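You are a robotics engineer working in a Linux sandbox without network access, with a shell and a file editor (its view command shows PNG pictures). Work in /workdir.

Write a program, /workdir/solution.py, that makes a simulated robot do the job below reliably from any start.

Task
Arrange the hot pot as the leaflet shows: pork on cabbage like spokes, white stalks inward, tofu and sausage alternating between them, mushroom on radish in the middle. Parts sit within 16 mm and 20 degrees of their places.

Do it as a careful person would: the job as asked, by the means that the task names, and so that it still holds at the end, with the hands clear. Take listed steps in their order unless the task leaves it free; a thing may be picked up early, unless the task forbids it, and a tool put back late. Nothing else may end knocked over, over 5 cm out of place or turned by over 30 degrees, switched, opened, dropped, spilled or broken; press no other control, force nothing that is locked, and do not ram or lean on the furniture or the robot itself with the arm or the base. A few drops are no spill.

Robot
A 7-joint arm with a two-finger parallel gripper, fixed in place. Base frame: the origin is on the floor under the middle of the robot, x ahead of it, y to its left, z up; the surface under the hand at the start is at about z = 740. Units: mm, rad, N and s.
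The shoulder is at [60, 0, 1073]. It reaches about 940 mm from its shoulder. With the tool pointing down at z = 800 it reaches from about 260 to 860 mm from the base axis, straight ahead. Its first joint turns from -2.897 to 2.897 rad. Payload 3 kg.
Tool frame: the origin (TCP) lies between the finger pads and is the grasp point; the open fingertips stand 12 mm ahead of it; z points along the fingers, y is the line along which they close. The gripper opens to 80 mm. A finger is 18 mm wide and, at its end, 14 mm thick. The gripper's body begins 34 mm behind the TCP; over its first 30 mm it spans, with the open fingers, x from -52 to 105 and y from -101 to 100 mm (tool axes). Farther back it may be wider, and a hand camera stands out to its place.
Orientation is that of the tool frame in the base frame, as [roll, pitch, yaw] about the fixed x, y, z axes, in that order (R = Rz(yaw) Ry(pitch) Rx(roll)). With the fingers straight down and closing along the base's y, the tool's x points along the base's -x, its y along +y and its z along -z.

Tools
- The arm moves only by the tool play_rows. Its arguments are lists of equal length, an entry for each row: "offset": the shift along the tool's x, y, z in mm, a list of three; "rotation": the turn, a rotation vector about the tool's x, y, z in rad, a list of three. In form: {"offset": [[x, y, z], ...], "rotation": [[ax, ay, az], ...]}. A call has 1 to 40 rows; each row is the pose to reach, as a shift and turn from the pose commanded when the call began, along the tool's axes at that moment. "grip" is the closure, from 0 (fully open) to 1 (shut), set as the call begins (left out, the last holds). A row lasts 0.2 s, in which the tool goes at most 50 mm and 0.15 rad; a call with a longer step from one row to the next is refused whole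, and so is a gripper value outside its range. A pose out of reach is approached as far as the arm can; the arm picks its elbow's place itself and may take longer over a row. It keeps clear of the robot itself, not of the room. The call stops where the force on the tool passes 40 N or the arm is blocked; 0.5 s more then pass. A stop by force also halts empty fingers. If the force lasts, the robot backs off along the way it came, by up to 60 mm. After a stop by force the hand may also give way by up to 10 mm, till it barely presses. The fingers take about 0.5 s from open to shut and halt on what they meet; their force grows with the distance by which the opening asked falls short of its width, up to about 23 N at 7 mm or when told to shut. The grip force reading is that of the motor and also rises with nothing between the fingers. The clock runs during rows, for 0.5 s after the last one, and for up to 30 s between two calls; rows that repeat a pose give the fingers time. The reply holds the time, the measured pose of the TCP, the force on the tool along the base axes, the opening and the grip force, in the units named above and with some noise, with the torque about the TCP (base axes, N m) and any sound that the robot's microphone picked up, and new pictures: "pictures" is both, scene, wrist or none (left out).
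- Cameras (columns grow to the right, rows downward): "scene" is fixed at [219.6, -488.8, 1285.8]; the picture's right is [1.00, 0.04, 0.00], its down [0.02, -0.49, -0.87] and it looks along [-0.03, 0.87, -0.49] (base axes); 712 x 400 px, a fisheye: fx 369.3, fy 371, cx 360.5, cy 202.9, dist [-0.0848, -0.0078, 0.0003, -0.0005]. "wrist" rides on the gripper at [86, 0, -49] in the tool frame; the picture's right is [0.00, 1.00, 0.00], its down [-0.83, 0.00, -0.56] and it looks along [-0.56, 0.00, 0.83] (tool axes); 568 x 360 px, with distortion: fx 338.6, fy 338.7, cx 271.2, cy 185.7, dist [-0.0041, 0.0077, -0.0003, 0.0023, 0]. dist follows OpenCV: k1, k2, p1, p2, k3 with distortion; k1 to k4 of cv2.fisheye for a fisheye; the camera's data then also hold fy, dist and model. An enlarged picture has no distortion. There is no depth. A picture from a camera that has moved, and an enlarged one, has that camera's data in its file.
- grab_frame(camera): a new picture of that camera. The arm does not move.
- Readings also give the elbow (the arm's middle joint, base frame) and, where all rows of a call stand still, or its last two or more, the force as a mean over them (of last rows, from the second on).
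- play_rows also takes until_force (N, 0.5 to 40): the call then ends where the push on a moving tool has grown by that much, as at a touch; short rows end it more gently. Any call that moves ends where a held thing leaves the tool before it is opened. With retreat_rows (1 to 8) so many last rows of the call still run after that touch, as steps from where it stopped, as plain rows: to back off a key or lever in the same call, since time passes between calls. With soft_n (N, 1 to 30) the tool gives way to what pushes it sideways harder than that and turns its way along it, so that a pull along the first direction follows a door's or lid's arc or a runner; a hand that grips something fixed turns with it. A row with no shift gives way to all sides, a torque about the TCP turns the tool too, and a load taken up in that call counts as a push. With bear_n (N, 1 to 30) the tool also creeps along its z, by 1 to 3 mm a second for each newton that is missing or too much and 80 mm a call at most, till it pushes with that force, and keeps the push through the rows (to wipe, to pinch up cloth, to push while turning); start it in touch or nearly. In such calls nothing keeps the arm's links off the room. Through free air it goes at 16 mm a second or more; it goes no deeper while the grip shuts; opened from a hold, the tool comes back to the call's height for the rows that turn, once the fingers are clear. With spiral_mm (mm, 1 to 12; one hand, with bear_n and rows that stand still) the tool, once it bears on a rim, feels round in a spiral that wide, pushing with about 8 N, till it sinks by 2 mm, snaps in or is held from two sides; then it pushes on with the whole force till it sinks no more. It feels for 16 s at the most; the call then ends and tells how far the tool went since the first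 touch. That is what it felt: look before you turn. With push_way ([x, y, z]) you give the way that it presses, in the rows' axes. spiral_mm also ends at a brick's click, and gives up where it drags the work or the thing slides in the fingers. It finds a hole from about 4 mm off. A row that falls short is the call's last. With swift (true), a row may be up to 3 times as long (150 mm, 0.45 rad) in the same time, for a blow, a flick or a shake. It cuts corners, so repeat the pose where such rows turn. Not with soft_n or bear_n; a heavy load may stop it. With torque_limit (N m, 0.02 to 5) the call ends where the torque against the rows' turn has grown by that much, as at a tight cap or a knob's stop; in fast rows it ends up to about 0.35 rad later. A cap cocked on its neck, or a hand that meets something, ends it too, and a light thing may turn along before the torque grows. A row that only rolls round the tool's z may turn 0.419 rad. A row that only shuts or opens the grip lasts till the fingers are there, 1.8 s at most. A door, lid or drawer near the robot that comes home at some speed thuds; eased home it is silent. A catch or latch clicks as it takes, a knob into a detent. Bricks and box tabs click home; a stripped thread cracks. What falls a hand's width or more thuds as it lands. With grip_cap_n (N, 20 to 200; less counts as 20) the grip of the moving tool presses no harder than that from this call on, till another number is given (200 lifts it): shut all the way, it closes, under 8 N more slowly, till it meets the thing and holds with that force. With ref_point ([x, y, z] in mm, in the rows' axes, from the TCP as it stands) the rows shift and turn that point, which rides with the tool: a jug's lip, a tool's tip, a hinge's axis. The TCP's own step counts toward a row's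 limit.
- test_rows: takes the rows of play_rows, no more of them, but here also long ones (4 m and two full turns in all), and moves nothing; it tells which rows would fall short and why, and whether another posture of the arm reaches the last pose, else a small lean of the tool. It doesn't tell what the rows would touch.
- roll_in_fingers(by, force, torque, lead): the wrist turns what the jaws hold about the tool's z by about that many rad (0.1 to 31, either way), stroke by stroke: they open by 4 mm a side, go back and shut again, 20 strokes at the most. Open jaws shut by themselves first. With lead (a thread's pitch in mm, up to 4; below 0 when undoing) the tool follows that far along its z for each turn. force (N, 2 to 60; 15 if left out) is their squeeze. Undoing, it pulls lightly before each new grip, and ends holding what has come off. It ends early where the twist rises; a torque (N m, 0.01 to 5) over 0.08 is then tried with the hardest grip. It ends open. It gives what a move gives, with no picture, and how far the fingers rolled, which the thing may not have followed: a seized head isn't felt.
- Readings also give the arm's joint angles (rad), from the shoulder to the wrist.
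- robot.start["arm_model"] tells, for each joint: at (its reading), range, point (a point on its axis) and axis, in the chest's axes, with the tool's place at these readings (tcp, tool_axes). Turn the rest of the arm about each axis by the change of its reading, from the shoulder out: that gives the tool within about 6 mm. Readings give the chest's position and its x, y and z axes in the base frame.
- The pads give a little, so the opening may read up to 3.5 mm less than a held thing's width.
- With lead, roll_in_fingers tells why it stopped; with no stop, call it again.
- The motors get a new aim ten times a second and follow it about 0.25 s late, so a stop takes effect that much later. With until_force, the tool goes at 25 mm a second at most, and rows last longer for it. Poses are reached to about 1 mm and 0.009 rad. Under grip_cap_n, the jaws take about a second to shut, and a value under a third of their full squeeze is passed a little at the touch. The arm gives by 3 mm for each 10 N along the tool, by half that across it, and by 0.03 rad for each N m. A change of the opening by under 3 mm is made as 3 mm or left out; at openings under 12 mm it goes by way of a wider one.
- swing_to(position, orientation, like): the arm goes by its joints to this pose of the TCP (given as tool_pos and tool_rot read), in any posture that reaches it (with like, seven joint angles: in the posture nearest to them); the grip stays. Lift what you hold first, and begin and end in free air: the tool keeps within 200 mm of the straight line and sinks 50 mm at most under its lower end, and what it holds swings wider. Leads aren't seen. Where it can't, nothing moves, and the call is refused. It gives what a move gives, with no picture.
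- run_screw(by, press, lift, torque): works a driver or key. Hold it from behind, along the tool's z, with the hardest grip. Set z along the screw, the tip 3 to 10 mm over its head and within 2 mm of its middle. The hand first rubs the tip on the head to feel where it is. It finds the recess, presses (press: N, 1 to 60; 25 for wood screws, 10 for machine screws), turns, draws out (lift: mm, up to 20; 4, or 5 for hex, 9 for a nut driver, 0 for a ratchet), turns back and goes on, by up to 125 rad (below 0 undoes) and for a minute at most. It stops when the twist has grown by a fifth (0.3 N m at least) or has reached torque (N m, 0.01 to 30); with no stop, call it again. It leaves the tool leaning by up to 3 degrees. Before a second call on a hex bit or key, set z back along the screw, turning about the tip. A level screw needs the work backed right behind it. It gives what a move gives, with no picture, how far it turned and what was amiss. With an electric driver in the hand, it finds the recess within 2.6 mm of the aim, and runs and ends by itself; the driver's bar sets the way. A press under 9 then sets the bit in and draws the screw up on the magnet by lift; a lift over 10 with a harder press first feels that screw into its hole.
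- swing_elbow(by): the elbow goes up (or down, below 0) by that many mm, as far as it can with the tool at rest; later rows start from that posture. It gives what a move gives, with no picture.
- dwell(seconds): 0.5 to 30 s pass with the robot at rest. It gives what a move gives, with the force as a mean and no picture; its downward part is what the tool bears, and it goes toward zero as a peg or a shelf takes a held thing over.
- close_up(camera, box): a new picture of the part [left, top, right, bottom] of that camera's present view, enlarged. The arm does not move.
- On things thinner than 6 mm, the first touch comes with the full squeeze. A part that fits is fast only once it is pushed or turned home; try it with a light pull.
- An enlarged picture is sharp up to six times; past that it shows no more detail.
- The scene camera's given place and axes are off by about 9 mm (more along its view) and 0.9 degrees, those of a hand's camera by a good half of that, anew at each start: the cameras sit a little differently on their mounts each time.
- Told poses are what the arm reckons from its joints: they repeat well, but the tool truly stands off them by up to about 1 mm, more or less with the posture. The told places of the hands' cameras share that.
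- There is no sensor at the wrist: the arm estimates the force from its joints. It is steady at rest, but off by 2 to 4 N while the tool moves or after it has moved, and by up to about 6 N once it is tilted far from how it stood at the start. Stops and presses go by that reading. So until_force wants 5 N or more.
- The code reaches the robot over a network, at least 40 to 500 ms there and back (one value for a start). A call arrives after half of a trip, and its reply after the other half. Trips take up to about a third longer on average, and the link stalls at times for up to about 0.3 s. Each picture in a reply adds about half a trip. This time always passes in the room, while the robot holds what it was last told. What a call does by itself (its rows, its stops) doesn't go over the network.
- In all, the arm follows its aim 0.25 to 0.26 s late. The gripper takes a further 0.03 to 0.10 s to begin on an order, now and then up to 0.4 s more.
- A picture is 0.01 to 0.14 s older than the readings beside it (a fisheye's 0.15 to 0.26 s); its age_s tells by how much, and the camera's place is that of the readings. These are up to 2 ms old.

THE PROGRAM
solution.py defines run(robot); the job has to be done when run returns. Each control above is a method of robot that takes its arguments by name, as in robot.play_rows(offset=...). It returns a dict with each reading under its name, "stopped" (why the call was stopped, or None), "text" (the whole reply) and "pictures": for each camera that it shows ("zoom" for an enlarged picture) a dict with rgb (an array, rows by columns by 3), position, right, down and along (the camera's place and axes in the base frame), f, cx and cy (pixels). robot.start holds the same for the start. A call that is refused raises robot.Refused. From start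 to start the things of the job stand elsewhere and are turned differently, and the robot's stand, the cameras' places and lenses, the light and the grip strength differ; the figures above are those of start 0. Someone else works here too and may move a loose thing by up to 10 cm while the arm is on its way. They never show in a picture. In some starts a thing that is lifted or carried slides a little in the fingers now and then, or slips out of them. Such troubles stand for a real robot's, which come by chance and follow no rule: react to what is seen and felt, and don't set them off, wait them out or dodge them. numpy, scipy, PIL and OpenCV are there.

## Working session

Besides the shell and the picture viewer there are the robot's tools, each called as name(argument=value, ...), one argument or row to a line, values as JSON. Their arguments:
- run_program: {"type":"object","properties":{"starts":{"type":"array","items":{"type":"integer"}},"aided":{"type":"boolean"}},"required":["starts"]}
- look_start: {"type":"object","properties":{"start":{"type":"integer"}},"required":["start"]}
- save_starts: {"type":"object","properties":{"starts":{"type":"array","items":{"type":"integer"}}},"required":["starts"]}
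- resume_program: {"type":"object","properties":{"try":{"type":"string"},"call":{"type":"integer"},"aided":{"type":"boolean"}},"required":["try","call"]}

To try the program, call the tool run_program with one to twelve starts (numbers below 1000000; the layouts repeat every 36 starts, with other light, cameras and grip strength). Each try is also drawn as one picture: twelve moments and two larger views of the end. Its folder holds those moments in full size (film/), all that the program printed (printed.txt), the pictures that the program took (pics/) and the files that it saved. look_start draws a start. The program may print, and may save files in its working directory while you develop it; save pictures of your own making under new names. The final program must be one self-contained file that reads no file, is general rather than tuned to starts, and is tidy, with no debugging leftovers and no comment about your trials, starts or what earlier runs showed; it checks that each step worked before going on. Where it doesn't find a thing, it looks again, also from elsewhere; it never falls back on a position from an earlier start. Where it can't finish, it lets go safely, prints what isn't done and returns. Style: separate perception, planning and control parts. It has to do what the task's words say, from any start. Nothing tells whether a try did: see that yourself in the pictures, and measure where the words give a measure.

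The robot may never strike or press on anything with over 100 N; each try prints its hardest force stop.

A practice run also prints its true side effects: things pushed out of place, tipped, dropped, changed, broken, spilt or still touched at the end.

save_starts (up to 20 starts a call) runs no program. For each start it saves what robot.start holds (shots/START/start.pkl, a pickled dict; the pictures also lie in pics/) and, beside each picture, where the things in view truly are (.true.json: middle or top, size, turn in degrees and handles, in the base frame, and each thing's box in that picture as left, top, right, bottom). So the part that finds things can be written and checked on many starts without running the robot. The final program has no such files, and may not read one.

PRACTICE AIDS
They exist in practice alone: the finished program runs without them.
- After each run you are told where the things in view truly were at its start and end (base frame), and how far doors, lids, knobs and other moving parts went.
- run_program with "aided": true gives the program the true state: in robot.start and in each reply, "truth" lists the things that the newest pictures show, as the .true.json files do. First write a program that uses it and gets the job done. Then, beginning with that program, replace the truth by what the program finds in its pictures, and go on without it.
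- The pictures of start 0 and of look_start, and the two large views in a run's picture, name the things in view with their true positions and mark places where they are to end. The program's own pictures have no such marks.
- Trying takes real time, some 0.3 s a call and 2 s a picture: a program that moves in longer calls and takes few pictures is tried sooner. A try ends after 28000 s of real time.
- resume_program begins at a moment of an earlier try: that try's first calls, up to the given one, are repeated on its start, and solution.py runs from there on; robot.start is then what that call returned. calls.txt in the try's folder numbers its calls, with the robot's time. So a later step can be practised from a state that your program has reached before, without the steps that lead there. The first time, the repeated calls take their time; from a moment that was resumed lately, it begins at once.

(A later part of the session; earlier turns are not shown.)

```bash
cd /workdir; cat src/a_head.py src/b_view.py src/c_scene.py
```

```text
"""Arranges a hot pot as its leaflet shows, working from the wrist camera alone.

The file has five parts: what is known beforehand, perception, planning, control and the job itself.
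Lengths are in mm, angles in rad, and poses are 4 x 4 matrices in the base frame.
"""
import contextlib
import functools
import itertools
from collections import Counter
from dataclasses import dataclass, replace

import cv2
import numpy as np
from scipy import ndimage
from scipy.spatial import ConvexHull
from scipy.spatial.transform import Rotation


# ======================================================================================================
# Geometry
# ======================================================================================================

UP = np.array([0.0, 0.0, 1.0])


def turn(vector):
    return Rotation.from_rotvec(vector).as_matrix()


def spin(angle):
    return turn(np.multiply.outer(angle, UP))


def pose_of(position=(0, 0, 0), rotation=np.eye(3)):
    position, rotation = np.asarray(position, float), np.asarray(rotation, float)
    pose = np.zeros(np.broadcast_shapes(position.shape[:-1], rotation.shape[:-2]) + (4, 4))
    pose[..., :3, :3], pose[..., :3, 3], pose[..., 3, 3] = rotation, position, 1
    return pose


def apply(pose, points):
    return np.asarray(points, float) @ np.swapaxes(pose[..., :3, :3], -1, -2) + pose[..., None, :3, 3]


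def shifted(pose, offset):
    return pose_of(pose[..., :3, 3] + offset, pose[..., :3, :3])


def raised(pose, z, way=UP):
    return shifted(pose, way * np.maximum(z - pose[..., 2, 3:], 0) / way[..., 2:])


def wrapped(angle, period=2 * np.pi):
    return (angle + period / 2) % period - period / 2


def heading(pose):
    return np.arctan2(pose[..., 1, 0], pose[..., 0, 0])


def unit(vectors):
    return vectors / np.maximum(np.linalg.norm(vectors, axis=-1, keepdims=True), 1e-9)


def apart(a, b):
    """The distance between two points, seen from above."""
    return np.linalg.norm(a[..., :2] - b[..., :2], axis=-1)


def angle_between(a, b):
    return np.arctan2(np.linalg.norm(np.cross(a, b), axis=-1), np.sum(a * b, axis=-1))


def circle(radius, count):
    angles = np.arange(count) * 2 * np.pi / count
    return radius * np.column_stack([np.cos(angles), np.sin(angles)])


def rectangle(left, right, half_width, step):
    corners = np.array([(left, -half_width), (right, -half_width), (right, half_width), (left, half_width)], float)
    return np.vstack([np.linspace(a, b, int(np.ceil(apart(a, b) / step)), endpoint=False)
                      for a, b in zip(corners, np.roll(corners, -1, axis=0))])


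def mirrored(half_outline):
    return [(x, side * y) for x, y in half_outline for side in (1, -1)]


def layers(*outlines_at_heights):
    return np.array([(x, y, z) for outline, z in outlines_at_heights for x, y in outline], float)


class Solid:
    """A convex body, given by its corners. Its edges are kept as short segments."""

    def __init__(self, corners, step=4.0):
        self.corners = np.asarray(corners, float)
        self.size = np.ptp(self.corners, axis=0)
        self.radius = np.linalg.norm(self.corners, axis=1).max()
        hull = ConvexHull(self.corners)
        self.planes, face_of = np.unique(hull.equations.round(5) + 0.0, axis=0, return_inverse=True)
        middles, spans, sides = [], [], []
        for triangle, neighbours in enumerate(hull.neighbors):
            for opposite, other in enumerate(neighbours):
                if face_of[triangle] < face_of[other]:
                    a, b = self.corners[np.delete(hull.simplices[triangle], opposite)]
                    count = int(np.ceil(np.linalg.norm(b - a) / step))
                    middles += [a + (b - a) * (k + 0.5) / count for k in range(count)]
                    spans += [(b - a) / count] * count
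                    sides += [(face_of[triangle], face_of[other])] * count
        self.middles, self.spans, self.sides = np.array(middles), np.array(spans), np.array(sides)
        self.sharp = angle_between(*self.planes[self.sides.T, :3]) > 1.0
        upper = self.planes[self.planes[:, 2] > 0.5]
        spread = (np.outer(np.arange(90), (0.7549, 0.5698)) % 1 - 0.5) * self.size[:2] * 0.9
        top = np.column_stack([spread, (-(spread @ upper[:, :2].T + upper[:, 3]) / upper[:, 2]).min(axis=1, initial=999)])
        self.top = top[self.distance(np.eye(4), top * (1.1, 1.1, 0)) < 0]

    @classmethod
    def prism(cls, outline, height, step=4.0):
        return cls(layers((outline, -height / 2), (outline, height / 2)), step)

    @classmethod
    def box(cls, x, y, z, step=4.0):
        return cls.prism(mirrored([(-x / 2, y / 2), (x / 2, y / 2)]), z, step)

    def depth(self, rotations):
        """How far the body's lowest point lies under its middle."""
        return -(rotations[..., 2, :3] @ self.corners.T).min(axis=-1)

    def distance(self, pose, points):
        """How far the points are outside the body at this pose, at the least; negative inside."""
        normals = self.planes[:, :3] @ pose[:3, :3].T
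        return (points @ normals.T + (self.planes[:, 3] - normals @ pose[:3, 3])).max(axis=-1)


# ======================================================================================================
# What is known beforehand: the things, the leaflet's plan and the hand
# ======================================================================================================

TABLE_Z = 740.0
POT_RADIUS, POT_RIM_Z = 148.9, 791.0
POT_FLOOR_RADIUS, POT_FLOOR_Z = 134.5, 746.0
HANDLE_LINE = np.array([(155, 33, 787), (171, 29, 787), (176, 23, 787), (176, 0, 787)], float)
HANDLE = Solid(layers(*[(mirrored([(147, 39), (181, 33)]), z) for z in (42, 52)]))
BOARD, BOARD_COLOURS = Solid.box(235, 300, 12, step=10), ("brown", "teal")
LEAFLET = Solid(layers((mirrored([(-210, 96), (210, 96)]), 0), (mirrored([(-210, 1), (210, 1)]), 265)), step=12)


@dataclass(frozen=True, eq=False)
class Kind:
    name: str
    solid: Solid
    count: int
    symmetry: int      # like positions in a full turn about its own z; 0 for round things
    least: float       # the least quality of a fit that is believed
    grips: tuple       # for a grip along each of its axes: openings that hold it unharmed, the gentlest first
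    taper: float = 0   # how much wider it gets with each mm along its x
    blends: str = ""   # the surface that it is hard to see on


CABBAGE = Kind("cabbage", Solid.prism(mirrored(
    [(-39, 9), (-35, 14), (-28, 16.5), (-10, 18.7), (24, 21), (33, 18), (39, 10)]), 16),
    6, 1, 0.55, ((), (35, 33.5), ()), taper=0.1)
PORK = Kind("pork", Solid.prism(mirrored(
    [(-30.7, 8), (-29.2, 13), (-24, 15.3), (24, 15.3), (29.2, 13), (30.7, 8)]), 12),
    6, 1, 0.5, ((57, 55.5, 54), (31, 29.7), ()), blends="brown")
TOFU = Kind("tofu", Solid.box(31.2, 31.2, 24), 3, 4, 0.55, ((29,), (29,), (22,)), blends="wood")
SAUSAGE = Kind("sausage", Solid.prism(circle(16.2, 20), 20, step=6),
               3, 0, 0.45, ((29.3,), (29.3,), (17.7,)), blends="brown")
RADISH = Kind("radish", Solid.prism(circle(28, 24), 18, step=8), 1, 0, 0.52, ((51.5,), (51.5,), (15.5,)))
MUSHROOM = Kind("mushroom", Solid(layers(
    (circle(20, 16), -9.5), (circle(22, 16), -4), (circle(17.5, 16), 4), (circle(8, 16), 9)), step=9),
    1, 0, 0.33, ((41, 39.3, 38), (41, 39.3, 38), ()), blends="brown")
KINDS = (CABBAGE, PORK, RADISH, MUSHROOM, TOFU, SAUSAGE)


@dataclass(frozen=True, eq=False)
class Place:
    """Where the leaflet wants a piece: so far from the pot's middle, so many degrees from a handle."""
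    kind: Kind
    radius: float
    degrees: float
    base: "Place" = None

    def pose(self, pot):
        floor = POT_FLOOR_Z - TABLE_Z + (self.base.kind.solid.size[2] if self.base else 0)
        return (pot @ pose_of(rotation=spin(np.radians(self.degrees)))
                @ pose_of((self.radius, 0, floor + self.kind.solid.size[2] / 2)))

    def __str__(self):
        return f"{self.kind.name} at {self.degrees} degrees" if self.radius else f"{self.kind.name} in the middle"


# The leaflet's steps in their order. Within a step, the places farthest from where the pieces lie come first.
MIDDLE = Place(RADISH, 0, 0)
SPOKES = [Place(CABBAGE, 87, degrees) for degrees in (0, 300, 60, 240, 120, 180)]
PLACES = [MIDDLE, *SPOKES,
          *[Place(SAUSAGE, 105, degrees) for degrees in (210, 90, 330)],
          *[Place(TOFU, 105, degrees) for degrees in (150, 270, 30)],
          Place(MUSHROOM, 0, 0, MIDDLE), *[Place(PORK, 83, spoke.degrees, spoke) for spoke in SPOKES[::-1]]]

# Colours as (redness, blueness, log brightness) against the counter's wood, each with its spread.
COLOURS = {
    "wood": [((0.0, 0.0, -0.05), (0.1, 0.09, 0.22)), ((-0.1, -0.1, -0.65), (0.14, 0.14, 0.35))],
    "teal": [((-1.4, 0.84, -0.4), (0.2, 0.16, 0.25)), ((-1.25, 0.65, -1.1), (0.25, 0.22, 0.4))],
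    "brown": [((0.25, 0.06, -0.8), (0.14, 0.14, 0.25)), ((0.35, -0.1, -1.3), (0.16, 0.15, 0.25))],
    "pot": [((-0.71, 0.6, -0.75), (0.13, 0.11, 0.22)), ((-0.45, 0.38, -1.45), (0.2, 0.15, 0.3))],
    "cabbage": [((-0.3, 0.35, 0.05), (0.15, 0.18, 0.18)), ((-0.5, -0.35, 0.0), (0.16, 0.2, 0.25)),
                ((-0.95, -0.7, -0.1), (0.22, 0.25, 0.3)), ((-0.95, -0.5, -0.9), (0.25, 0.3, 0.35))],
    "pork": [((-0.05, 0.26, -0.05), (0.12, 0.09, 0.22)), ((0.26, 0.2, -0.25), (0.13, 0.1, 0.2)),
             ((0.6, 0.15, -0.4), (0.15, 0.1, 0.25)), ((0.6, -0.35, -0.9), (0.22, 0.2, 0.3))],
    "tofu": [((-0.26, 0.3, 0.0), (0.09, 0.09, 0.2)), ((-0.5, 0.2, -0.6), (0.18, 0.11, 0.3))],
    "sausage": [((0.12, 0.45, -0.8), (0.22, 0.14, 0.3)), ((0.3, 0.1, -1.5), (0.22, 0.18, 0.3))],
    "radish": [((-0.35, 0.62, 0.17), (0.14, 0.18, 0.15)), ((-0.5, 0.1, -0.45), (0.15, 0.2, 0.3))],
    "mushroom": [((0.75, -0.15, -1.0), (0.17, 0.16, 0.25)), ((1.0, -0.42, -1.55), (0.17, 0.16, 0.3))],
}
SURFACES = ("wood", "teal", "brown", "pot")

# Corners of one finger's two parts, in the tool frame with the jaws shut.
FINGER_PARTS = (layers((itertools.product((-7, 7), (0, 15)), 11.5), (itertools.product((-9, 9), (0, 15.5)), 7),
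                       (itertools.product((-9, 9), (0, 16)), -8)),
                layers((itertools.product((-10, 10), (1, 17)), -7), (itertools.product((-11, 11), (3, 32)), -34)))
# Points of the open finger that the camera sees innermost and topmost.
FINGER_MARKS = np.array([(-7, 40, 10), (7.4, 47, 10)])
# Points on one finger, on its pad and on the rest of the hand and wrist, for keeping them clear of things.
FINGER = layers(*[((rectangle(-1, 1, 1, 0.7) + (0, 1)) * (wide, thick / 2), z)
                  for z, wide, thick in [(12, 8, 14), (8, 9, 15), (3, 9, 15), (-2, 9, 15), (-7, 9, 15),
                                         (-12, 10, 19), (-17, 10, 22), (-23, 11, 26), (-29, 11, 28)]])
PAD = np.array([(x, 0, z) for x in np.linspace(-7, 7, 5) for z in np.linspace(-6, 11, 12)])
HAND = layers((rectangle(-20, 20, 101, 6), -34), (rectangle(-25, 25, 101, 30), -112),
              *[(mirrored(itertools.product((-23, 23), (55, 101))), z) for z in range(-41, -100, -7)],
              (rectangle(75, 110, 24, 6), -50), (rectangle(25, 112, 24, 12), -90),
              *[(mirrored([(111, 24)]), z) for z in range(-56, -90, -6)],
              (rectangle(-52, -30, 16, 6), -43), (rectangle(-52, -30, 16, 12), -87),
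              *[(mirrored([(-52, 16)]), z) for z in range(-49, -87, -6)],
              (circle(88, 12), -130), (circle(55, 8), -160), (circle(55, 8), -190), (circle(55, 8), -250))
CAMERA_PLACE, CAMERA_SLANT = np.array([86.0, 0.0, -49.0]), 0.596
SHOULDER = np.array([60.0, 0.0, 1073.0])
WRIST_BACK, WRIST_OFFSET, WRIST_MIDDLE = 207.0, 88.0, np.pi / 4


# ======================================================================================================
# Perception
# ======================================================================================================

def ramp(value, low, high):
    return np.clip((value - low) / (high - low), 0, 1)


def blur(image, sigma):
    return cv2.GaussianBlur(image, (0, 0), sigma)


def gradient(image):
    return cv2.Sobel(image, cv2.CV_32F, 1, 0, scale=1 / 8), cv2.Sobel(image, cv2.CV_32F, 0, 1, scale=1 / 8)


def tool_pose(reading):
    return pose_of(reading["tool_pos"], Rotation.from_euler("xyz", reading["tool_rot"]).as_matrix())


class View:
    """An undistorted wrist picture, with the pose of the camera and of the tool."""

    def __init__(self, picture, tool, gap):
        self.lens = np.array([[picture["f"], 0, picture["cx"]],
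                              [0, picture.get("fy", picture["f"]), picture["cy"]], [0, 0, 1]])
        self.rgb = np.ascontiguousarray(picture["rgb"])
        self.valid = np.ones(self.rgb.shape[:2], np.uint8)
        if picture.get("dist") is not None:
            maps = cv2.initUndistortRectifyMap(self.lens, np.array(picture["dist"], float), None, self.lens,
                                               self.valid.shape[::-1], cv2.CV_32FC1)
            self.rgb = cv2.remap(self.rgb, *maps, cv2.INTER_CUBIC, borderMode=cv2.BORDER_REPLICATE)
            self.valid = cv2.remap(self.valid, *maps, cv2.INTER_NEAREST)
        axes = np.column_stack([picture["right"], picture["down"], picture["along"]])
        self.told = self.camera = pose_of(apply(tool, [CAMERA_PLACE])[0], Rotation.from_matrix(axes).as_matrix())
        self.tool, self.gap = tool, gap
        self.shares = None

    @property
    def eye(self):
        return self.camera[:3, 3]

    def correct(self, mount):
        self.camera = self.told @ pose_of(mount[:3], turn(mount[3:6]))

    def project(self, points):
        image = (points - self.eye) @ self.camera[:3, :3] @ self.lens.T
        return image[..., :2] / np.maximum(image[..., 2:], 1e-3)

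    def onto_plane(self, pixels, z):
        rays = np.column_stack([pixels, np.ones(len(pixels))]) @ np.linalg.inv(self.lens).T @ self.camera[:3, :3].T
        return self.eye[:2] + rays[:, :2] * (z - self.eye[2]) / np.minimum(rays[:, 2:], -1e-3)

    def sample(self, image, points):
        """The image's values where a 2-D array of points appears; 0 outside the picture."""
        pixels = np.clip(self.project(points), -1e4, 1e4).astype(np.float32)
        return cv2.remap(image, pixels[..., 0], pixels[..., 1], cv2.INTER_LINEAR)

    def covered_by(self, corners, margin=0):
        """The mask of the pixels that a convex body with these corners covers."""
        depth = (corners - self.eye) @ self.camera[:3, 2] - 10
        cuts = [a + (b - a) * da / (da - db) for a, da in zip(corners, depth) if da > 0
                for b, db in zip(corners, depth) if db <= 0]
        mask = np.zeros_like(self.valid)
        if (depth > 0).any():
            outline = cv2.convexHull(self.project(np.vstack([corners[depth > 0], *cuts])).round().astype(np.int32))
            cv2.fillConvexPoly(mask, outline, 1)
            if margin:
                cv2.polylines(mask, [outline], True, 1, 2 * margin)
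        return mask > 0

    def mask(self, corners, margin):
        self.valid[self.covered_by(corners, margin)] = 0
< truncated lines 315-460 >
...class(eq=False)
class Piece:
    kind: Kind
    pose: np.ndarray
    quality: float = 0.0
    seen_closely: bool = False
    setbacks: int = 0
    alarms: int = 0
    times_aside: int = 0
    times_drawn: int = 0

    @property
    def centre(self):
        return self.pose[:3, 3]

    @property
    def tilt(self):
        return angle_between(self.pose[:3, 2], UP)

    @property
    def lie(self):
        """The turn that takes the piece from upright to the face that it lies on."""
        sides = ON_SIDE @ spin(np.arange(20) * np.pi / 10)[::5 if self.kind.symmetry else 1]
        return sides[(sides[:, 2] @ self.pose[2, :3]).argmax()] if self.tilt > 1 else np.eye(3)

    @property
    def on_edge(self):
        """Whether it stands on a narrow side, and is of a kind that can't be carried like that."""
        return self.tilt > 1 and not self.kind.grips[2]

    def moved(self, shift):
        return replace(self, pose=shifted(self.pose, shift))


class Scene:
    """Where everything is. The pot's frame stands on the counter: x along the handles, y away from the robot."""

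    def __init__(self, pot, borders):
        self.pot, self.counter, self.borders = pot, pot, borders
        self.boards, self.leaflet, self.pieces = [], None, []
        self.doubted = []
        self.lost_at = pot[:3, 3]

    def move_pot(self, pot):
        """Takes a new pose of the pot. If it has moved, so has what lies in it."""
        if apart(pot[:3, 3], self.pot[:3, 3]) > 4 or angle_between(pot[:3, 0], self.pot[:3, 0]) > 0.05:
            for piece in filter(self.in_pot, self.pieces):
                piece.pose = pot @ np.linalg.inv(self.pot) @ piece.pose
        self.pot = pot

    def in_pot(self, piece):
        return apart(piece.centre, self.pot[:3, 3]) < POT_RADIUS

    def besides(self, piece):
        return [other for other in self.pieces if other is not piece]

    def lacking(self, kind):
        """How many pieces of a kind are still to be found. A faint one that can't be taken may not be a real one."""
        real = [piece for piece in self.pieces if piece.setbacks < 5 or piece.quality > kind.least + 0.25]
        return max(kind.count - sum(piece.kind is kind for piece in real), 0)

    @property
    def incomplete(self):
        return any(map(self.lacking, KINDS))

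    def forget(self, piece):
        self.pieces.remove(piece)
        self.lost_at = piece.centre

    def doubt(self, piece):
        piece.seen_closely = False
        self.doubted.append(piece)

    def lying_on(self, piece):
        above = apply(piece.pose, piece.kind.solid.top) + 5 * UP
        return [other for other in self.besides(piece) if other.centre[2] > piece.centre[2] + 5
                and other.kind.solid.distance(other.pose, above).min() < 0]

    def fixtures(self):
        return [(HANDLE, self.pot), (HANDLE, self.pot @ pose_of(rotation=spin(np.pi))), (LEAFLET, self.leaflet),
                *[(BOARD, board) for board in self.boards]]

    def handles(self):
        return apply(self.pot, [(165, 0, 0), (-165, 0, 0)])

    def pot_panels(self):
        """The pot's wall as flat panels, each with two corners at the rim between two at the foot."""
        foot = apply(self.pot, layers((circle(POT_FLOOR_RADIUS + 2, 36), 0)))
        rim = apply(self.pot, layers((circle(POT_RADIUS, 36), POT_RIM_Z - TABLE_Z)))
        return np.stack([foot, rim, np.roll(rim, 1, axis=0), np.roll(foot, 1, axis=0)], axis=1)

    def inside_counter(self, points):
        return np.min([offset - points @ normal for normal, offset in self.borders.values()], axis=0)

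    def pot_distance(self, points):
        radius, z = np.linalg.norm(points[..., :2] - self.pot[:2, 3], axis=-1), points[..., 2]
        foot = np.array([POT_FLOOR_RADIUS + 2, POT_FLOOR_Z - 2])
        wall = np.array([POT_RADIUS - 1.5, POT_RIM_Z - 2]) - foot
        share = np.clip(((radius - foot[0]) * wall[0] + (z - foot[1]) * wall[1]) / (wall @ wall), 0, 1)
        to_wall = np.hypot(radius - foot[0] - share * wall[0], z - foot[1] - share * wall[1]) - 2
        return np.minimum(to_wall, np.maximum(z - POT_FLOOR_Z, radius - foot[0]))

    def distance(self, points, pieces=(), horizon=30):
        """How far each point is from the nearest thing, if that is within the horizon; negative inside it."""
        flat = points.reshape(-1, 3)
        low, high = flat.min(axis=0) - horizon, flat.max(axis=0) + horizon
        normal, offset = self.borders["wall"]
        nearest = np.minimum(self.pot_distance(points), points[..., 2] - TABLE_Z)
        nearest = np.minimum(np.minimum(nearest, offset - points @ normal), horizon)
        for solid, pose in self.fixtures() + [(piece.kind.solid, piece.pose) for piece in pieces]:
            corners = apply(pose, solid.corners)
            first, last = corners.min(axis=0), corners.max(axis=0)
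            if (first < high).all() and (last > low).all():
                near = ((points > first - horizon) & (points < last + horizon)).all(axis=-1)
                nearest[near] = np.minimum(nearest[near], solid.distance(pose, points[near]))
        return nearest

    def floor_under(self, point, pieces):
        """The height of whatever lies under a point."""
        column = np.array([(*point[:2], z) for z in np.arange(TABLE_Z, TABLE_Z + 45)])
        return column[self.distance(column, pieces) <= 0.1, 2].max()

    def lowered(self, piece, pose):
        """The pose that a piece comes to when it is let go in another."""
        rest = self.floor_under(pose[:3, 3], self.besides(piece)) + piece.kind.solid.depth(pose)
        return shifted(pose, UP * min(rest + 1 - pose[2, 3], 0))

    def unrest(self, solid, poses, pieces):
        """By how many mm each pose sinks into other things, and by how many it lacks support on some side."""
        points = apply(poses, solid.middles)
        gaps = self.distance(points, pieces, horizon=10)
        outward = (points[..., :2] - poses[:, None, :2, 3]) @ circle(1, 8).T
        support = np.where(outward > -2, gaps[..., None], 10).min(axis=1).max(axis=1)
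        return np.maximum(-gaps.min(axis=1), 0), np.maximum(support, 0)


def plan_grid(frame, x_range, y_range, z, grain):
    x, y = np.meshgrid(np.arange(*x_range, grain), np.arange(*y_range, grain))
    return np.dstack([np.dstack([x, y]) @ frame[:2, :2].T + frame[:2, 3], np.full(x.shape, float(z))])


def merged(views, images, points, masks=None):
    """The mean of the views' images at these points, steep near views counting most, and the weight of it."""
    total = weight = 0
    for view, image, mask in zip(views, images, masks or [view.valid for view in views]):
        ray = view.eye - points
        share = view.sample(np.float32(mask), points) * (ray[..., 2] * 400 / (ray ** 2).sum(axis=-1)) ** 4
        total, weight = total + share * view.sample(np.float32(image), points), weight + share
    return np.float32(total / (weight + 1e-9)), weight


def spot_pot(view):
    """The middle of the pot, as a dark disc on the bright counter, or None."""
    points = plan_grid(pose_of(view.eye), (-700, 700), (-700, 700), POT_RIM_Z, 4)
    grey = view.rgb.mean(axis=2)
    seen = view.sample(np.float32(view.valid), points)
    bright = view.sample(np.float32(ramp(grey / np.percentile(grey, 90), 0.45, 0.7)), points) * seen
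    radius = np.hypot(*np.mgrid[-45:46, -45:46]) * 4
    means, shares = [], []
    for low, high in ((POT_RADIUS + 4, POT_RADIUS + 22), (POT_RADIUS - 22, POT_RADIUS - 4)):
        ring = np.float32((low < radius) & (radius < high))
        shares.append(cv2.filter2D(seen, -1, ring / ring.sum()))
        means.append(cv2.filter2D(bright, -1, ring / ring.sum()) / (shares[-1] + 1e-3))
    score = (means[0] - means[1]) * ramp(np.minimum(*shares), 0.2, 0.6)
    return points.reshape(-1, 3)[score.argmax(), :2] if score.max() > 0.5 else None


def rim_pixels(view, centre, width):
    """The pixels where the dark pot ends, sought within this width of the expected rim."""
    radii = POT_RADIUS + np.arange(-width - 4, width + 4.1, 0.25)
    flat = centre + circle(1, 180)[:, None] * radii[:, None]
    points = np.dstack([flat, np.full(flat.shape[:2], POT_RIM_Z)])
    rise = ndimage.gaussian_filter1d(view.sample(view.rgb.astype(np.float32).mean(axis=2), points), 4, order=1)
    rows, peak = np.arange(len(rise)), rise[:, 16:-16].argmax(axis=1) + 16
    seen = (view.sample(view.valid, points) > 0).all(axis=1)
    good = seen & (rise[rows, peak] > 2) & (peak > 16) & (peak < len(radii) - 17)
    return view.project(points[rows, peak][good])


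def rim_misses(view, pixels, centre):
    return np.linalg.norm(view.onto_plane(pixels, POT_RIM_Z) - centre, axis=1) - POT_RADIUS


def finger_marks(views):
    """The innermost column and the top row of each open fingertip in the picture."""
    still = np.percentile([view.rgb.mean(axis=2) for view in views], 80, axis=0)
    top, half = len(still) * 2 // 3, still.shape[1] * 2
    still = cv2.resize(still[top:], None, fx=4, fy=4)
    labels = ndimage.label(still < 0.55 * np.percentile(still, 2) + 0.45 * np.median(still))[0]
    marks = []
    for side, part in ((-1, labels[:, :half]), (1, labels[:, half:])):
        rows, columns = np.nonzero(labels == np.bincount(part.ravel(), minlength=2)[1:].argmax() + 1)
        middle = columns[rows <= rows.min() + 6].mean()
        marks += [side * (side * columns).min() - side / 2, rows[abs(columns - middle) < 10].min(initial=rows.max()) - 0.5]
    return (np.array(marks) + 0.5) / 4 - 0.5 + [0, top, 0, top]


def robust_steps(misses, values, guess, spread, scale, rounds=5):
    """Gauss-Newton steps on misses(values) -> (outlier-prone, trusted), with a prior around the guess."""
    for _ in range(rounds):
        loose, firm = misses(values)
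        now = np.concatenate([loose, firm])
        slopes = np.column_stack([(np.concatenate(misses(values + step)) - now) / step.sum()
                                  for step in np.diag(np.minimum(spread, 10) / 100)])
        weights = np.concatenate([1 / 16 / (1 + (loose / scale) ** 2), np.ones(len(firm))])
        values = values - np.linalg.solve(slopes.T @ (slopes * weights[:, None]) + np.diag(spread ** -2.0),
                                          slopes.T @ (weights * now) + (values - guess) / spread ** 2)
    return values


def calibrate(views, others, centre):
    """How the camera truly sits on the hand, from the fingertips and from the pot's rim seen from all round.

    Returns that correction and the pot's middle, or None if the views do not agree."""
    marks = finger_marks(views + others)
    points = apply(views[0].tool, np.vstack([FINGER_MARKS * (1, -1, 1), FINGER_MARKS]))

    def misses(x):
        for view in views:
            view.correct(x)
        return (np.concatenate([rim_misses(view, pixels, x[6:]) for view, pixels in zip(views, rims)]),
                views[0].project(points)[[0, 1, 2, 3], [0, 1, 0, 1]] - marks)

    values = guess = np.concatenate([np.zeros(6), centre])
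    for width, scale in ((18, 4), (7, 1), (4, 0.5), (3, 0.4)):
        for view in views:
            view.correct(values)
        rims = [rim_pixels(view, values[6:], width) for view in views]
        values = robust_steps(misses, values, guess, np.array([6, 6, 8, 0.009, 0.009, 0.009, 1e3, 1e3]), scale)
    rim, fingers = misses(values)
    if (abs(rim) < 1).sum() < 70 * len(views) or abs(fingers).max() > 3:
        return None
    return values[:6], values[6:]


def pot_pose(views, palette, centre):
    """The pot's frame, from its golden handles."""
    line = np.vstack([np.linspace(a, b, 8) for a, b in zip(HANDLE_LINE, HANDLE_LINE[1:])])
    line = np.vstack([line * (x, y, 1) for x in (1, -1) for y in (1, -1)])
    yaws = np.arctan2(centre[1], centre[0]) + np.radians(np.arange(-180, 0, 0.5))
    points = apply(pose_of([*centre, 0], spin(yaws)), line)
    score = 0
    for view in views:
        red, blue = palette.features(view.rgb.astype(np.float32))
        gold = np.float32(ramp(-blue, 0.25, 0.7) * ramp(red, -0.5, -0.2) * view.valid)
        score = score + view.sample(blur(gold, 1.5), points).mean(axis=1)
    return pose_of([*centre, TABLE_Z], spin(yaws[ndimage.gaussian_filter1d(score, 3, mode="wrap").argmax()]))


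def find_border(views, pot, angle, offsets, span):
    """The straight line where the counter's wood ends, in the given direction from the pot."""
    woods = [likeness(v, "wood") * 0.5 + ramp(v.rgb[..., 1] / np.percentile(v.rgb[..., 1], 90), 0.3, 0.7) * 0.5
             for v in views]
    best = (-np.inf, None)
    for skew in np.radians(np.arange(-9, 10)):
        frame = pot @ pose_of(rotation=spin(angle + skew))
        wood, weight = merged(views, woods, plan_grid(frame, offsets, span, TABLE_Z, 3))
        seen = np.minimum(weight[:, :-3], weight[:, 3:]) > 0.01
        drop = ((wood[:, :-3] - wood[:, 3:]) * seen).mean(axis=0)
        offset = offsets[0] + 3 * drop.argmax() + 4.5
        best = max(best, (drop.max(), (frame[:3, 0], frame[:3, 0] @ frame[:3, 3] + offset)), key=lambda b: b[0])
    return best[1]


def fit_upright(solid, views, chances, guess, spread, rng):
    """The pose of a large thing that stands on the counter."""
    patches = [Patch(view, chance, view.valid, guess[:3, 3], solid.radius + 90, 2.0)
               for view, chance in zip(views, chances)]

    def poses(x):
        return guess @ pose_of(x * (1, 1, 0), spin(x[..., 2]))

    def score(x):
        return sum(patch.match(solid, poses(x))[0] for patch in patches)

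    starts = rng.uniform(-1, 1, (400, 3)) * spread
    return poses(evolve(score, starts[np.argsort(-score(starts))[:30]], 25, rng)[0])


def facing_views(views, point, count):
    return sorted(views, key=lambda view: angle_between(point - view.eye, view.camera[:3, 2]))[:count]


def find_borders(views, pot):
    return {"wall": find_border(views, pot, 0, (500, 760), (-200, 300)),
            "front": find_border(views, pot, -np.pi / 2, (165, 360), (-500, 500)),
            "end": find_border(views, pot, np.pi, (500, 760), (-300, 200))}


def find_board(views, scene, colour, rng):
    points = plan_grid(scene.counter, (-700, 700), (-300, 300), TABLE_Z + BOARD.size[2], 4)
    chances = [likeness(view, colour) + (colour == "brown") * likeness(view, "sausage") for view in views]
    image = merged(views, chances, points)[0] * (scene.inside_counter(points) > 0)
    middle = points.reshape(-1, 3)[cv2.blur(image, tuple((BOARD.size[:2] / 4).astype(int))).argmax()]
    near = [views.index(view) for view in facing_views(views, middle, 3)]
    guess = pose_of(middle - UP * BOARD.size[2] / 2, scene.counter[:3, :3])
    return fit_upright(BOARD, [views[k] for k in near], [chances[k] for k in near], guess, (20, 20, 0.25), rng)


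def find_leaflet(views, scene, rng):
    guess = scene.counter @ pose_of((0, 315, 0))
    near = facing_views(views, guess[:3, 3], 5)
    return fit_upright(LEAFLET, near, [1 - likeness(view, "wood") for view in near], guess, (80, 60, 0.3), rng)
```

```bash
cd /workdir; sed -n 72,215p src/b_view.py; sed -n 1,8p src/c_scene.py; cat src/d_find.py
```

```text
        return mask > 0

    def mask(self, corners, margin):
        self.valid[self.covered_by(corners, margin)] = 0

    def mask_fingers(self):
        for side, part in itertools.product((1, -1), FINGER_PARTS):
            self.mask(apply(self.tool, (part + (0, self.gap / 2, 0)) * (1, side, 1)), 3)


class Palette:
    """Tells materials apart. Colours are taken against the counter's wood, which evens out light and camera."""

    def __init__(self, views):
        pixels = np.vstack([blur(v.rgb, 1)[::4, ::4].reshape(-1, 3) for v in views]).astype(float) + 1
        green = pixels[:, 1]
        red, blue = np.log(pixels[:, 0] / green), np.log(pixels[:, 2] / green)
        wood = (green > 90) & (-0.6 < blue) & (blue < -0.1) & (-0.08 < red) & (red < 0.35)
        usual = np.median(blue[wood & (green > 150) & (green < 215)])
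        wood &= (usual - 0.15 < blue) & (blue < usual + 0.06 + 0.003 * np.maximum(green - 200, 0))
        self.level = np.median(green[wood])
        bins = [(level, wood & (abs(green - level) <= 4)) for level in range(100, 256, 8)]
        levels, reds, blues = np.array([(level, np.median(red[members]), np.median(blue[members]))
                                        for level, members in bins if members.sum() > 60]).T
        scale = np.arange(256.0)
        unclipped = levels * np.exp(reds) < 250
        self.red = scale * np.exp(np.interp(scale, levels[unclipped], reds[unclipped]))
        self.blue = scale * np.exp(np.interp(scale, levels, blues))
        self.unit = np.maximum(scale - self.blue, 8) + 4

    def features(self, rgb):
        green = rgb[..., 1].round().astype(int)
        return ((rgb[..., 0] - np.minimum(self.red[green], 255)) / self.unit[green],
                (rgb[..., 2] - self.blue[green]) / self.unit[green])

    def classify(self, view):
        """Stores in the view how likely each pixel is of each material."""
        rgb = blur(view.rgb.astype(np.float32), 0.7)
        green = rgb[..., 1].round().astype(np.uint8)
        brightness = np.log((np.arange(256) + 4) / self.level)
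        glare = 1 + ramp(np.arange(256), 235, 255)
        view.shares = {}
        for name, shades in COLOURS.items():
            view.shares[name] = 0
            for (red, blue, light), spread in shades:
                red_spread, blue_spread = (np.hypot(s * self.unit * glare, 1.5) for s in spread[:2])
                tables = [np.minimum(self.red + red * self.unit, 255), 1 / red_spread,
                          np.minimum(self.blue + blue * self.unit, 255), 1 / blue_spread,
                          ((brightness - light) / spread[2]) ** 2]
                red_mean, red_gain, blue_mean, blue_gain, miss = (cv2.LUT(green, np.float32(t)) for t in tables)
                miss += ((rgb[..., 0] - red_mean) * red_gain) ** 2 + ((rgb[..., 2] - blue_mean) * blue_gain) ** 2
                view.shares[name] += np.float32(1 / len(shades) / np.prod(spread)) / (1 + miss / 8) ** 5.5
        view.backdrop = sum(view.shares[name] for name in SURFACES) + 0.02
        view.clutter = sum(view.shares[kind.name] for kind in KINDS)


def likeness(view, name):
    """For each pixel, the chance that it shows this material and not what is usually around it."""
    own = view.shares[name]
    rest = view.backdrop - own + view.clutter if name in SURFACES else view.backdrop + 0.25 * (view.clutter - own)
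    return own / (own + rest)


class Patch:
    """The part of a view around one thing, seen head on and prepared for scoring outlines of that thing."""

    def __init__(self, view, chance, valid, centre, reach, grain=0.6):
        along = (centre - view.eye) / np.linalg.norm(centre - view.eye)
        right = np.cross(view.camera[:3, 1], along)
        right /= np.linalg.norm(right)
        self.axes = np.column_stack([right, np.cross(along, right), along])
        self.eye, self.half, self.grain = view.eye, int(reach / grain), grain
        self.focal = np.linalg.norm(centre - view.eye) / grain
        lens = np.array([[self.focal, 0, self.half], [0, self.focal, self.half], [0, 0, 1]])
        to_view = view.lens @ view.camera[:3, :3].T @ self.axes @ np.linalg.inv(lens)

        def warp(image, border=cv2.BORDER_REPLICATE):
            return cv2.warpPerspective(image, to_view, (2 * self.half + 1,) * 2,
                                       flags=cv2.INTER_LINEAR | cv2.WARP_INVERSE_MAP, borderMode=border)

        valid = warp(valid.astype(np.float32), cv2.BORDER_CONSTANT)
        valid[[0, -1]] = valid[:, [0, -1]] = 0
        seen = cv2.erode(valid, np.ones((7, 7)), borderValue=0)
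        self.chance = warp(chance)
        inward = sum(np.dstack(gradient(blur(self.chance * valid, s) / (blur(valid, s) + 1e-3))) * s * 2.5 * share
                     for s, share in ((1.7, 0.35), (4, 0.35), (9, 0.3)))
        logs = np.log(blur(warp(view.rgb).astype(np.float32), 1.2) + 25)
        gx, gy = gradient(np.dstack([logs[..., 1], 2 * (logs[..., 0] - logs[..., 1]), 2 * (logs[..., 2] - logs[..., 1])]))
        energy = (gx ** 2 + gy ** 2).sum(axis=2)
        scale = 1 / np.sqrt((energy + 1e-5) * (2 * blur(energy, 4) + 4e-4))
        across = np.dstack([(gx ** 2 - gy ** 2).sum(axis=2) * scale, 2 * (gx * gy).sum(axis=2) * scale])
        self.field = np.dstack([inward, across, np.ones_like(seen)]) * seen[..., None]
        self.grey = np.dstack([blur(logs[..., 1], 1.2), np.ones_like(seen)]) * seen[..., None]

    def pixels(self, flat):
        index = np.clip(flat * self.focal + self.half + 0.5, 0, 2 * self.half).astype(int)
        return index[..., 1], index[..., 0]

    def pattern(self, solid, poses):
        """For each pose, the pattern on the body's top, with no mean and a length of 1 if it is distinct."""
        points = (apply(poses, solid.top) - self.eye) @ self.axes
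        grey, seen = np.moveaxis(self.grey[self.pixels(points[..., :2] / points[..., 2:])], -1, 0)
        grey = grey - seen * (grey.sum(axis=1) / (seen.sum(axis=1) + 1e-6))[:, None]
        shown = ramp(-poses[:, :3, 2] @ self.axes[:, 2], 0.1, 0.3)
        return grey * (shown / np.sqrt((grey ** 2).sum(axis=1) + 0.04 ** 2 * len(solid.top)))[:, None]

    def match(self, solid, poses):
        """For each pose: how well the picture bears out the body's outline, and the share of it that is in view."""
        rotations = self.axes.T @ poses[:, :3, :3]
        centres = (poses[:, :3, 3] - self.eye) @ self.axes
        eyes = -np.einsum("nij,ni->nj", rotations, centres)
        facing = eyes @ solid.planes[:, :3].T + solid.planes[:, 3] > 0
        first, second = facing[:, solid.sides[:, 0]], facing[:, solid.sides[:, 1]]
        which, edge = np.nonzero((first != second) | (first & solid.sharp))
        outline = (first != second)[which, edge]
        points = np.einsum("mij,mj->mi", rotations[which], solid.middles[edge]) + centres[which]
        spans = np.einsum("mij,mj->mi", rotations[which], solid.spans[edge])
        flat = points[:, :2] / points[:, 2:]
        tangent = (spans[:, :2] - flat * spans[:, 2:]) / points[:, 2:]
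        length = np.linalg.norm(tangent, axis=1) + 1e-12
        nx, ny = tangent[:, 1] / length, -tangent[:, 0] / length
        inside = (centres[:, :2] / centres[:, 2:])[which] - flat
        sign = np.sign(nx * inside[:, 0] + ny * inside[:, 1]) * outline
        values = self.field[self.pixels(flat)]
        colour = sign * (values[:, 0] * nx + values[:, 1] * ny)
        edges = (values[:, 2] * (nx * nx - ny * ny) + values[:, 3] * 2 * nx * ny) * np.where(outline, 0.35, 0.25)
        girth = np.bincount(which, length * outline, len(poses)) + 1e-9
        return (np.bincount(which, (colour + edges) * length, len(poses)) / girth,
                np.bincount(which, values[:, 4] * length * outline, len(poses)) / girth)


def evolve(score, population, rounds, rng):
    """Differential evolution. Returns the best member and its score."""
    scores = score(population)
    for _ in range(rounds):
        count = len(population)
        leaders = population[np.argsort(-scores)[rng.integers(max(count // 6, 1), size=count)]]
        a, b = population[rng.integers(count, size=(2, count))]
        trial = population + rng.uniform(0.3, 0.9, (count, 1)) * (leaders - population + a - b)
        trial = np.where(rng.random(trial.shape) < 0.85, trial, population)
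        trial_scores = score(trial)
        better = trial_scores > scores
        population[better], scores[better] = trial[better], trial_scores[better]
    return population[scores.argmax()], scores.max()


ON_SIDE = turn([np.pi / 2, 0, 0])


@dataclass(eq=False)
class Piece:
    kind: Kind


NEARBY = (2.5, 2.5, 2.5, 0.1, 0.17, 0.17)
LEVEL_BONUS = 0.1


class Finder:
    """Finds the pieces of food in views, by fitting their known shapes to colour outlines and edges."""

    def __init__(self, scene, palette):
        self.scene, self.palette = scene, palette
        self.rng = np.random.default_rng(0)

    def prepare(self, view):
        if view.shares is None:
            self.palette.classify(view)
            view.mask(apply(self.scene.leaflet, LEAFLET.corners), 2)
        return view

    def find_furniture(self, views):
        self.scene.boards = [find_board(views, self.scene, colour, self.rng) for colour in BOARD_COLOURS]
        self.scene.leaflet = find_leaflet(views, self.scene, self.rng)
        for view in views:
            view.mask(apply(self.scene.leaflet, LEAFLET.corners), 2)

    def spots(self, kind, views, around, reach, lift=0):
        """The places near a point whose colour is most like the kind's, best first, each with how like it is."""
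        grain = 2.5
        points = plan_grid(pose_of(around, self.scene.counter[:3, :3]), (-reach[0], reach[0]), (-reach[1], reach[1]),
                           TABLE_Z + 8 + kind.solid.size[2] * 0.75 + lift, grain)
        views = [self.prepare(view) for view in views]
        chances = [likeness(view, kind.name) for view in views]
        for (view, chance), piece in itertools.product(zip(views, chances), self.scene.pieces):
            if piece.seen_closely and (piece.kind is kind or not self.scene.in_pot(piece)):
                chance[view.covered_by(apply(piece.pose, piece.kind.solid.corners))] = 0
        image, weight = merged(views, chances, points)
        usable = np.float32((weight > 1e-3) & (self.scene.inside_counter(points) > 3))
        offsets = np.dstack(np.mgrid[-24:25, -24:25]) * grain
        score = np.zeros_like(image)
        for angle in np.arange(0, np.pi, np.pi / 8 if kind.symmetry == 1 else np.pi):
            inset = (abs(offsets @ spin(angle)[:2, :2]) / (kind.solid.size[:2] / 2)) ** 3
            inner, outer = np.float32(inset.sum(axis=2) < 0.8), np.float32(abs(inset.sum(axis=2) - 2.6) < 1.2)
            inside, outside = (cv2.filter2D(image * usable, -1, k / k.sum()) /
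                               np.maximum(cv2.filter2D(usable, -1, k / k.sum()), 0.6) for k in (inner, outer))
            score = np.maximum(score, inside - outside)
        peaks = (score == ndimage.maximum_filter(score, int(kind.solid.size[1] * 0.9 / grain))) & (score > 0.15)
        return sorted(zip(score[peaks], points[peaks]), key=lambda spot: -spot[0])[:2 * kind.count + 10]

    def patches(self, kind, views, centre, others):
        """The views' parts around a point, less what the pot's wall and other pieces hide."""
        patches = []
        for view in map(self.prepare, views):
            valid = view.valid.copy()
            for panel in self.scene.pot_panels():
                offset = panel[1:3].mean(axis=0) - centre
                if offset[:2] @ unit(view.eye[:2] - centre[:2]) > 0.7 * np.linalg.norm(offset[:2]) and offset[2] > 0:
                    valid[view.covered_by(panel)] = 0
            for other in others:
                nearer = np.linalg.norm(centre - view.eye) - np.linalg.norm(other.centre - view.eye)
                if nearer > 5 and apart(other.centre, centre) < 100 and other.centre[2] > centre[2] - 10:
                    valid[view.covered_by(apply(other.pose, other.kind.solid.corners))] = 0
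            patches.append(Patch(view, likeness(view, kind.name), valid, centre, kind.solid.radius + 28))
        return patches

    def scorer(self, kind, patches, others):
        def score(poses):
            sunk, loose = self.scene.unrest(kind.solid, poses, others)
            value = np.mean([patch.match(kind.solid, poses)[0] for patch in patches], axis=0)
            if kind in (PORK, CABBAGE, MUSHROOM) and len(patches) > 1:
                pairs = itertools.combinations([patch.pattern(kind.solid, poses) for patch in patches], 2)
                value += 0.35 * np.mean([(a * b).sum(axis=1) for a, b in pairs], axis=0)
            return value - 0.03 * np.maximum(sunk - 1, 0) - 0.02 * np.clip(loose - 0.5, 0, 7)
        return score

    def search(self, score, pose, spread, period, samples, rounds):
        """The best pose within a spread of (x, y, z, yaw, tilt, tilt) around the given one."""
        def poses(x):
            return pose_of(pose[:3, 3] + x[..., :3], turn(x[..., [4, 5, 3]] * (1, 1, 0)) @ spin(x[..., 3]) @ pose[:3, :3])

        starts = self.rng.normal(size=(samples, 6)) * spread
        starts[::3, 4:] = 0
        starts = starts[np.argsort(-score(poses(starts)))[:samples // 20]]
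        starts = np.repeat(starts, 10, axis=0)
        starts += self.rng.normal(size=starts.shape) * np.minimum(spread, (4, 4, 4, 0.3, 0.25, 0.25)) / 2
        starts = starts[np.argsort(-score(poses(starts)))[:32]]
        starts[:, 3] = starts[0, 3] + wrapped(starts[:, 3] - starts[0, 3], period)
        best, value = evolve(lambda x: score(poses(x)), starts, rounds, self.rng)
        return poses(best), value

    def tumbled(self, solid, score, spot, rounds):
        """Good poses near a spot, with their scores, for a piece that may lie any way up and lean on anything."""
        rotations = Rotation.random(4000, self.rng).as_matrix()
        starts = raised(pose_of(self.rng.normal(spot, 9, (4000, 3)), rotations), TABLE_Z + solid.depth(rotations)[:, None])
        starts = starts[np.argsort(-score(starts))[:6]]
        results = [self.search(score, start, (5, 5, 5, 0.25, 0.3, 0.3), 2 * np.pi, 300, 15) for start in starts]
        pose, value = self.search(score, max(results, key=lambda result: result[1])[0], NEARBY, 2 * np.pi, 200, rounds)
        return [(pose, value - LEVEL_BONUS)]

    def fit(self, kind, views, spot, others, known=None, afresh=True, tumbled=False, rounds=30):
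        """The piece of this kind at a spot, as the views show it. A known pose is refined, and others are tried."""
        patches = self.patches(kind, views, spot, others)
        score = self.scorer(kind, patches, others)
        half = kind.solid.size / 2
        results = [] if known is None else [self.search(score, known, NEARBY, 2 * np.pi, 200, rounds)]
        lies = [(np.eye(3), half[2], np.pi / 2 if kind is TOFU else np.pi), (ON_SIDE, half[1], np.pi)]
        for lie, height, period in lies[:2 if kind in (TOFU, SAUSAGE) else 1] * afresh:
            start = pose_of([*spot[:2], self.scene.floor_under(spot, others) + height], lie)
            pose = self.search(score, start, (4, 4, 4, 2, 0.25, 0.25), period, 400, rounds // 2)[0]
            results.append(self.search(score, self.right_way_round(kind, pose, views), NEARBY, 2 * np.pi, 200, rounds))
        if tumbled:
            results += self.tumbled(kind.solid, score, spot, rounds)
        pose, value = max(results, key=lambda result: result[1])
        pose = self.right_way_round(kind, pose, views)
        if angle_between(pose[:3, 2], UP) < 0.3:
            level = pose_of([*pose[:2, 3], self.scene.floor_under(pose[:3, 3], others) + half[2]], spin(heading(pose)))
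            level, level_value = self.search(score, level, (2, 2, 0, 0.06, 0, 0), 2 * np.pi, 100, 10)
            pose = level if level_value + LEVEL_BONUS > value else pose
        fits, shares = np.array([patch.match(kind.solid, pose[None]) for patch in patches])[..., 0].T
        weakest = (fits / np.maximum(shares, 0.01))[shares >= min(0.5, shares.max())].min()
        return Piece(kind, self.right_side_up(pose, known), min(fits.sum() / max(shares.sum(), 0.7), 1.6 * weakest))

    def right_side_up(self, pose, known):
        """A piece on its side has tipped off a board or the pot's rim and faces away from it, unless it is known."""
        if pose[2, 2] > 0.4:
            return pose
        board = min(self.scene.boards, key=lambda board: apart(board[:3, 3], pose[:3, 3]))
        top = board[:3, :3] @ ((pose[:3, 3] - board[:3, 3]) @ board[:3, :3] / BOARD.size * (1, 1, 0)) ** 7
        beyond_rim = apart(pose[:3, 3], self.scene.pot[:3, 3]) - POT_RADIUS
        if beyond_rim < min(BOARD.distance(board, pose[:3, 3]), 70):
            top = (pose[:3, 3] - self.scene.pot[:3, 3]) * (beyond_rim, beyond_rim, 0)
        if known is not None and known[2, 2] < 0.4 and abs(known[:3, 2] @ pose[:3, 2]) > 0.7:
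            top = known[:3, 2]
        return pose if pose[:3, 2] @ top > 0 else pose @ pose_of(rotation=turn([np.pi, 0, 0]))

    def right_way_round(self, kind, pose, views):
        """Turns a pose that fits the outline so that the leaf or the fat, and the top, are where they are seen."""
        if pose[2, 2] < 0:
            pose = pose @ pose_of(rotation=turn([np.pi, 0, 0]))
        if kind.symmetry != 1:
            return pose
        if kind is CABBAGE:
            marks = np.array([(x, y, 8) for x in (22, 26, 30) for y in (-10, -7, 7, 10)])
        else:
            marks = np.array([(x, y, 6) for x in range(-22, 23, 4) for y in (-13.5, -5)])
        points = apply(pose, np.array([marks, marks * (-1, -1, 1)]))
        lead = 0
        for view in views:
            red, blue = self.palette.features(view.sample(view.rgb, points).astype(np.float32))
            mark = (-blue if kind is CABBAGE else red).clip(-1, 1)
            lead += ((mark[0] - mark[1]) * (view.sample(view.valid, points) > 0).all(axis=0)).sum()
        return pose if lead >= 0 else pose @ pose_of(rotation=spin(np.pi))

    def agreement(self, piece, views):
        """For each view: how well it bears out the piece where it is believed to be, and how much of it is in view."""
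        patches = self.patches(piece.kind, views, piece.centre, self.scene.besides(piece))
        fits, shares = np.array([patch.match(piece.kind.solid, piece.pose[None]) for patch in patches])[..., 0].T
        return fits / np.maximum(shares, 0.3), shares

    def revise(self, piece, views, wanted):
        """Corrects a piece's pose from these views if they show it, and forgets the piece if it is not there."""
        fits, shares = self.agreement(piece, views)
        shown = shares > (0.4 if wanted else 0.7)
        if not wanted and (shown.sum() < 2 or piece.seen_closely and fits[shown].min() > 0.8 * piece.quality):
            return
        views = [view for view, shows in zip(views, shown) if shows] or views
        found = self.fit(piece.kind, views, piece.centre, self.scene.besides(piece), piece.pose,
                         tumbled=wanted and piece.setbacks > 0)
        if found.quality < piece.kind.least:
            self.scene.forget(piece)
        else:
            piece.pose, piece.quality, piece.seen_closely = found.pose, found.quality, True

    def has_moved(self, piece, view):
        """Whether a view that should show a piece does not show it where it was."""
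        if not piece.seen_closely or self.scene.lying_on(piece) or angle_between(view.eye - piece.centre, UP) > 0.9:
            return False
        (fit,), (share,) = self.agreement(piece, [view])
        return share > 0.6 and fit < 0.45 * piece.quality

    def pot_has_moved(self, view):
        """Whether a view that should show a part of the pot's far rim does not show it there."""
        outward = np.column_stack([circle(1, 120), np.zeros(120)])
        middle = np.array([*self.scene.pot[:2, 3], POT_RIM_Z])
        points = middle + np.multiply.outer(POT_RADIUS + np.array([-7, 7]), outward)
        seen = self.prepare(view).sample(view.valid, points).all(axis=0)
        seen &= (np.sum((points[0] - view.eye) * outward, axis=1) > 0) & (angle_between(view.eye - points[0], UP) < 1)
        inside, outside = view.sample(np.log(blur(view.rgb[..., 0].astype(np.float32), 1.5) + 10), points)
        return seen.sum() >= 8 and np.mean((outside - inside)[seen] > 0.25) < 0.4

    def refine(self, piece, views):
        """By how much these views shift a piece sideways."""
        found = self.fit(piece.kind, views, piece.centre, self.scene.besides(piece), piece.pose, afresh=False)
        return (found.centre - piece.centre) * (1, 1, 0)

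    def in_hand(self, kind, view, grasp):
        """The grasp that a view shows on the piece that should be in the fingers, or None if it is not there."""
        held = np.linalg.inv(grasp)
        patch = Patch(self.prepare(view), likeness(view, kind.name), view.valid,
                      (view.tool @ held)[:3, 3], kind.solid.radius + 20, 0.4)
        spread = np.array([2.0, 1.0, 4.0, 0.15])

        def slid(x):
            return pose_of(x[..., :3], turn(x[..., 3:] * (0, 1, 0))) @ held

        def score(x):
            fits, shares = patch.match(kind.solid, view.tool @ slid(x))
            return fits / np.maximum(shares, 0.2) - 0.02 * ((x / spread) ** 2).sum(axis=1)

        starts = self.rng.normal(size=(300, 4)) * spread * 1.3
        best, value = evolve(score, starts[np.argsort(-score(starts))[:24]], 20, self.rng)
        if value < 0.33:
            return None
        return np.linalg.inv(slid(best)) if np.linalg.norm(best[:3]) > 4 or abs(best[3]) > 0.3 else grasp

    def fallen(self, kind, views, around, reach, known):
        """A list with a piece near a point that lies in no usual way, if there is one."""
        def free(point):
            return all(other.kind.solid.distance(other.pose, point) > 2 for other in known)

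        spots = [spot for lift in (-4, 12, 28) for spot in self.spots(kind, views, around, reach, lift)]
        spots = [spot for _, spot in sorted(spots, key=lambda spot: -spot[0]) if free(spot - 4 * UP)]
        for spot in spots[:4]:
            shown = best_views(views, spot, 3)
            piece = len(shown) > 1 and self.fit(kind, shown, spot, known, tumbled=True)
            if piece and piece.quality > kind.least + 0.05 and free(piece.centre):
                return [piece]
        return []

    def discover(self, views, around, reach):
        """Adds the pieces within reach of a point that these views show and that are not known yet."""
        for kind in KINDS:
            lacking, known, found = self.scene.lacking(kind), self.scene.pieces, []
            for _, spot in self.spots(kind, views, around, reach):
                taken = any(overlaps(spot, piece, kind) for piece in known + found)
                shown = best_views(views, spot, 3)
                if not taken and len(shown) > (0 if lacking else 1):
                    found += [self.fit(kind, shown, spot, known)]
                    found = [piece for piece in found if piece.quality >= kind.least
                             and not any(overlaps(piece.centre, other, kind) for other in known)]
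            if len(found) < lacking and self.scene.lost_at is not None:
                found += self.fallen(kind, views, around, reach, known + found)
            found.sort(key=lambda piece: -piece.quality)
            known += [piece for rank, piece in enumerate(found) if rank < lacking or piece.quality > kind.least + 0.15]

    def update(self, views, around, reach, wanted=None):
        """Brings what is known of the surroundings of a point up to date."""
        for piece in sorted(self.scene.pieces, key=lambda piece: apart(piece.centre, around)):
            if apart(piece.centre, around) < reach + 30 and (piece is wanted or not self.scene.lying_on(piece)):
                self.revise(piece, views, piece is wanted)
        self.discover(views, around, (reach, reach))


def overlaps(point, piece, kind):
    """Whether what looks like a kind at a point is better explained by a piece that is there."""
    if (piece.kind, kind) in ((CABBAGE, PORK), (RADISH, MUSHROOM), (CABBAGE, SAUSAGE), (CABBAGE, MUSHROOM)):
        return False
    return piece.kind.solid.distance(piece.pose, np.array([*point[:2], piece.centre[2]])) < 4


def best_views(views, point, count):
    """The nearest views that show the surroundings of a point."""
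    ring = point + np.column_stack([circle(25, 8), np.zeros(8)])
    shown = [view.sample(view.valid, ring[None]).mean() / np.linalg.norm(point - view.eye) for view in views]
    return [views[k] for k in np.argsort(shown)[::-1][:count] if shown[k] >= 0.4 * max(shown)]
```

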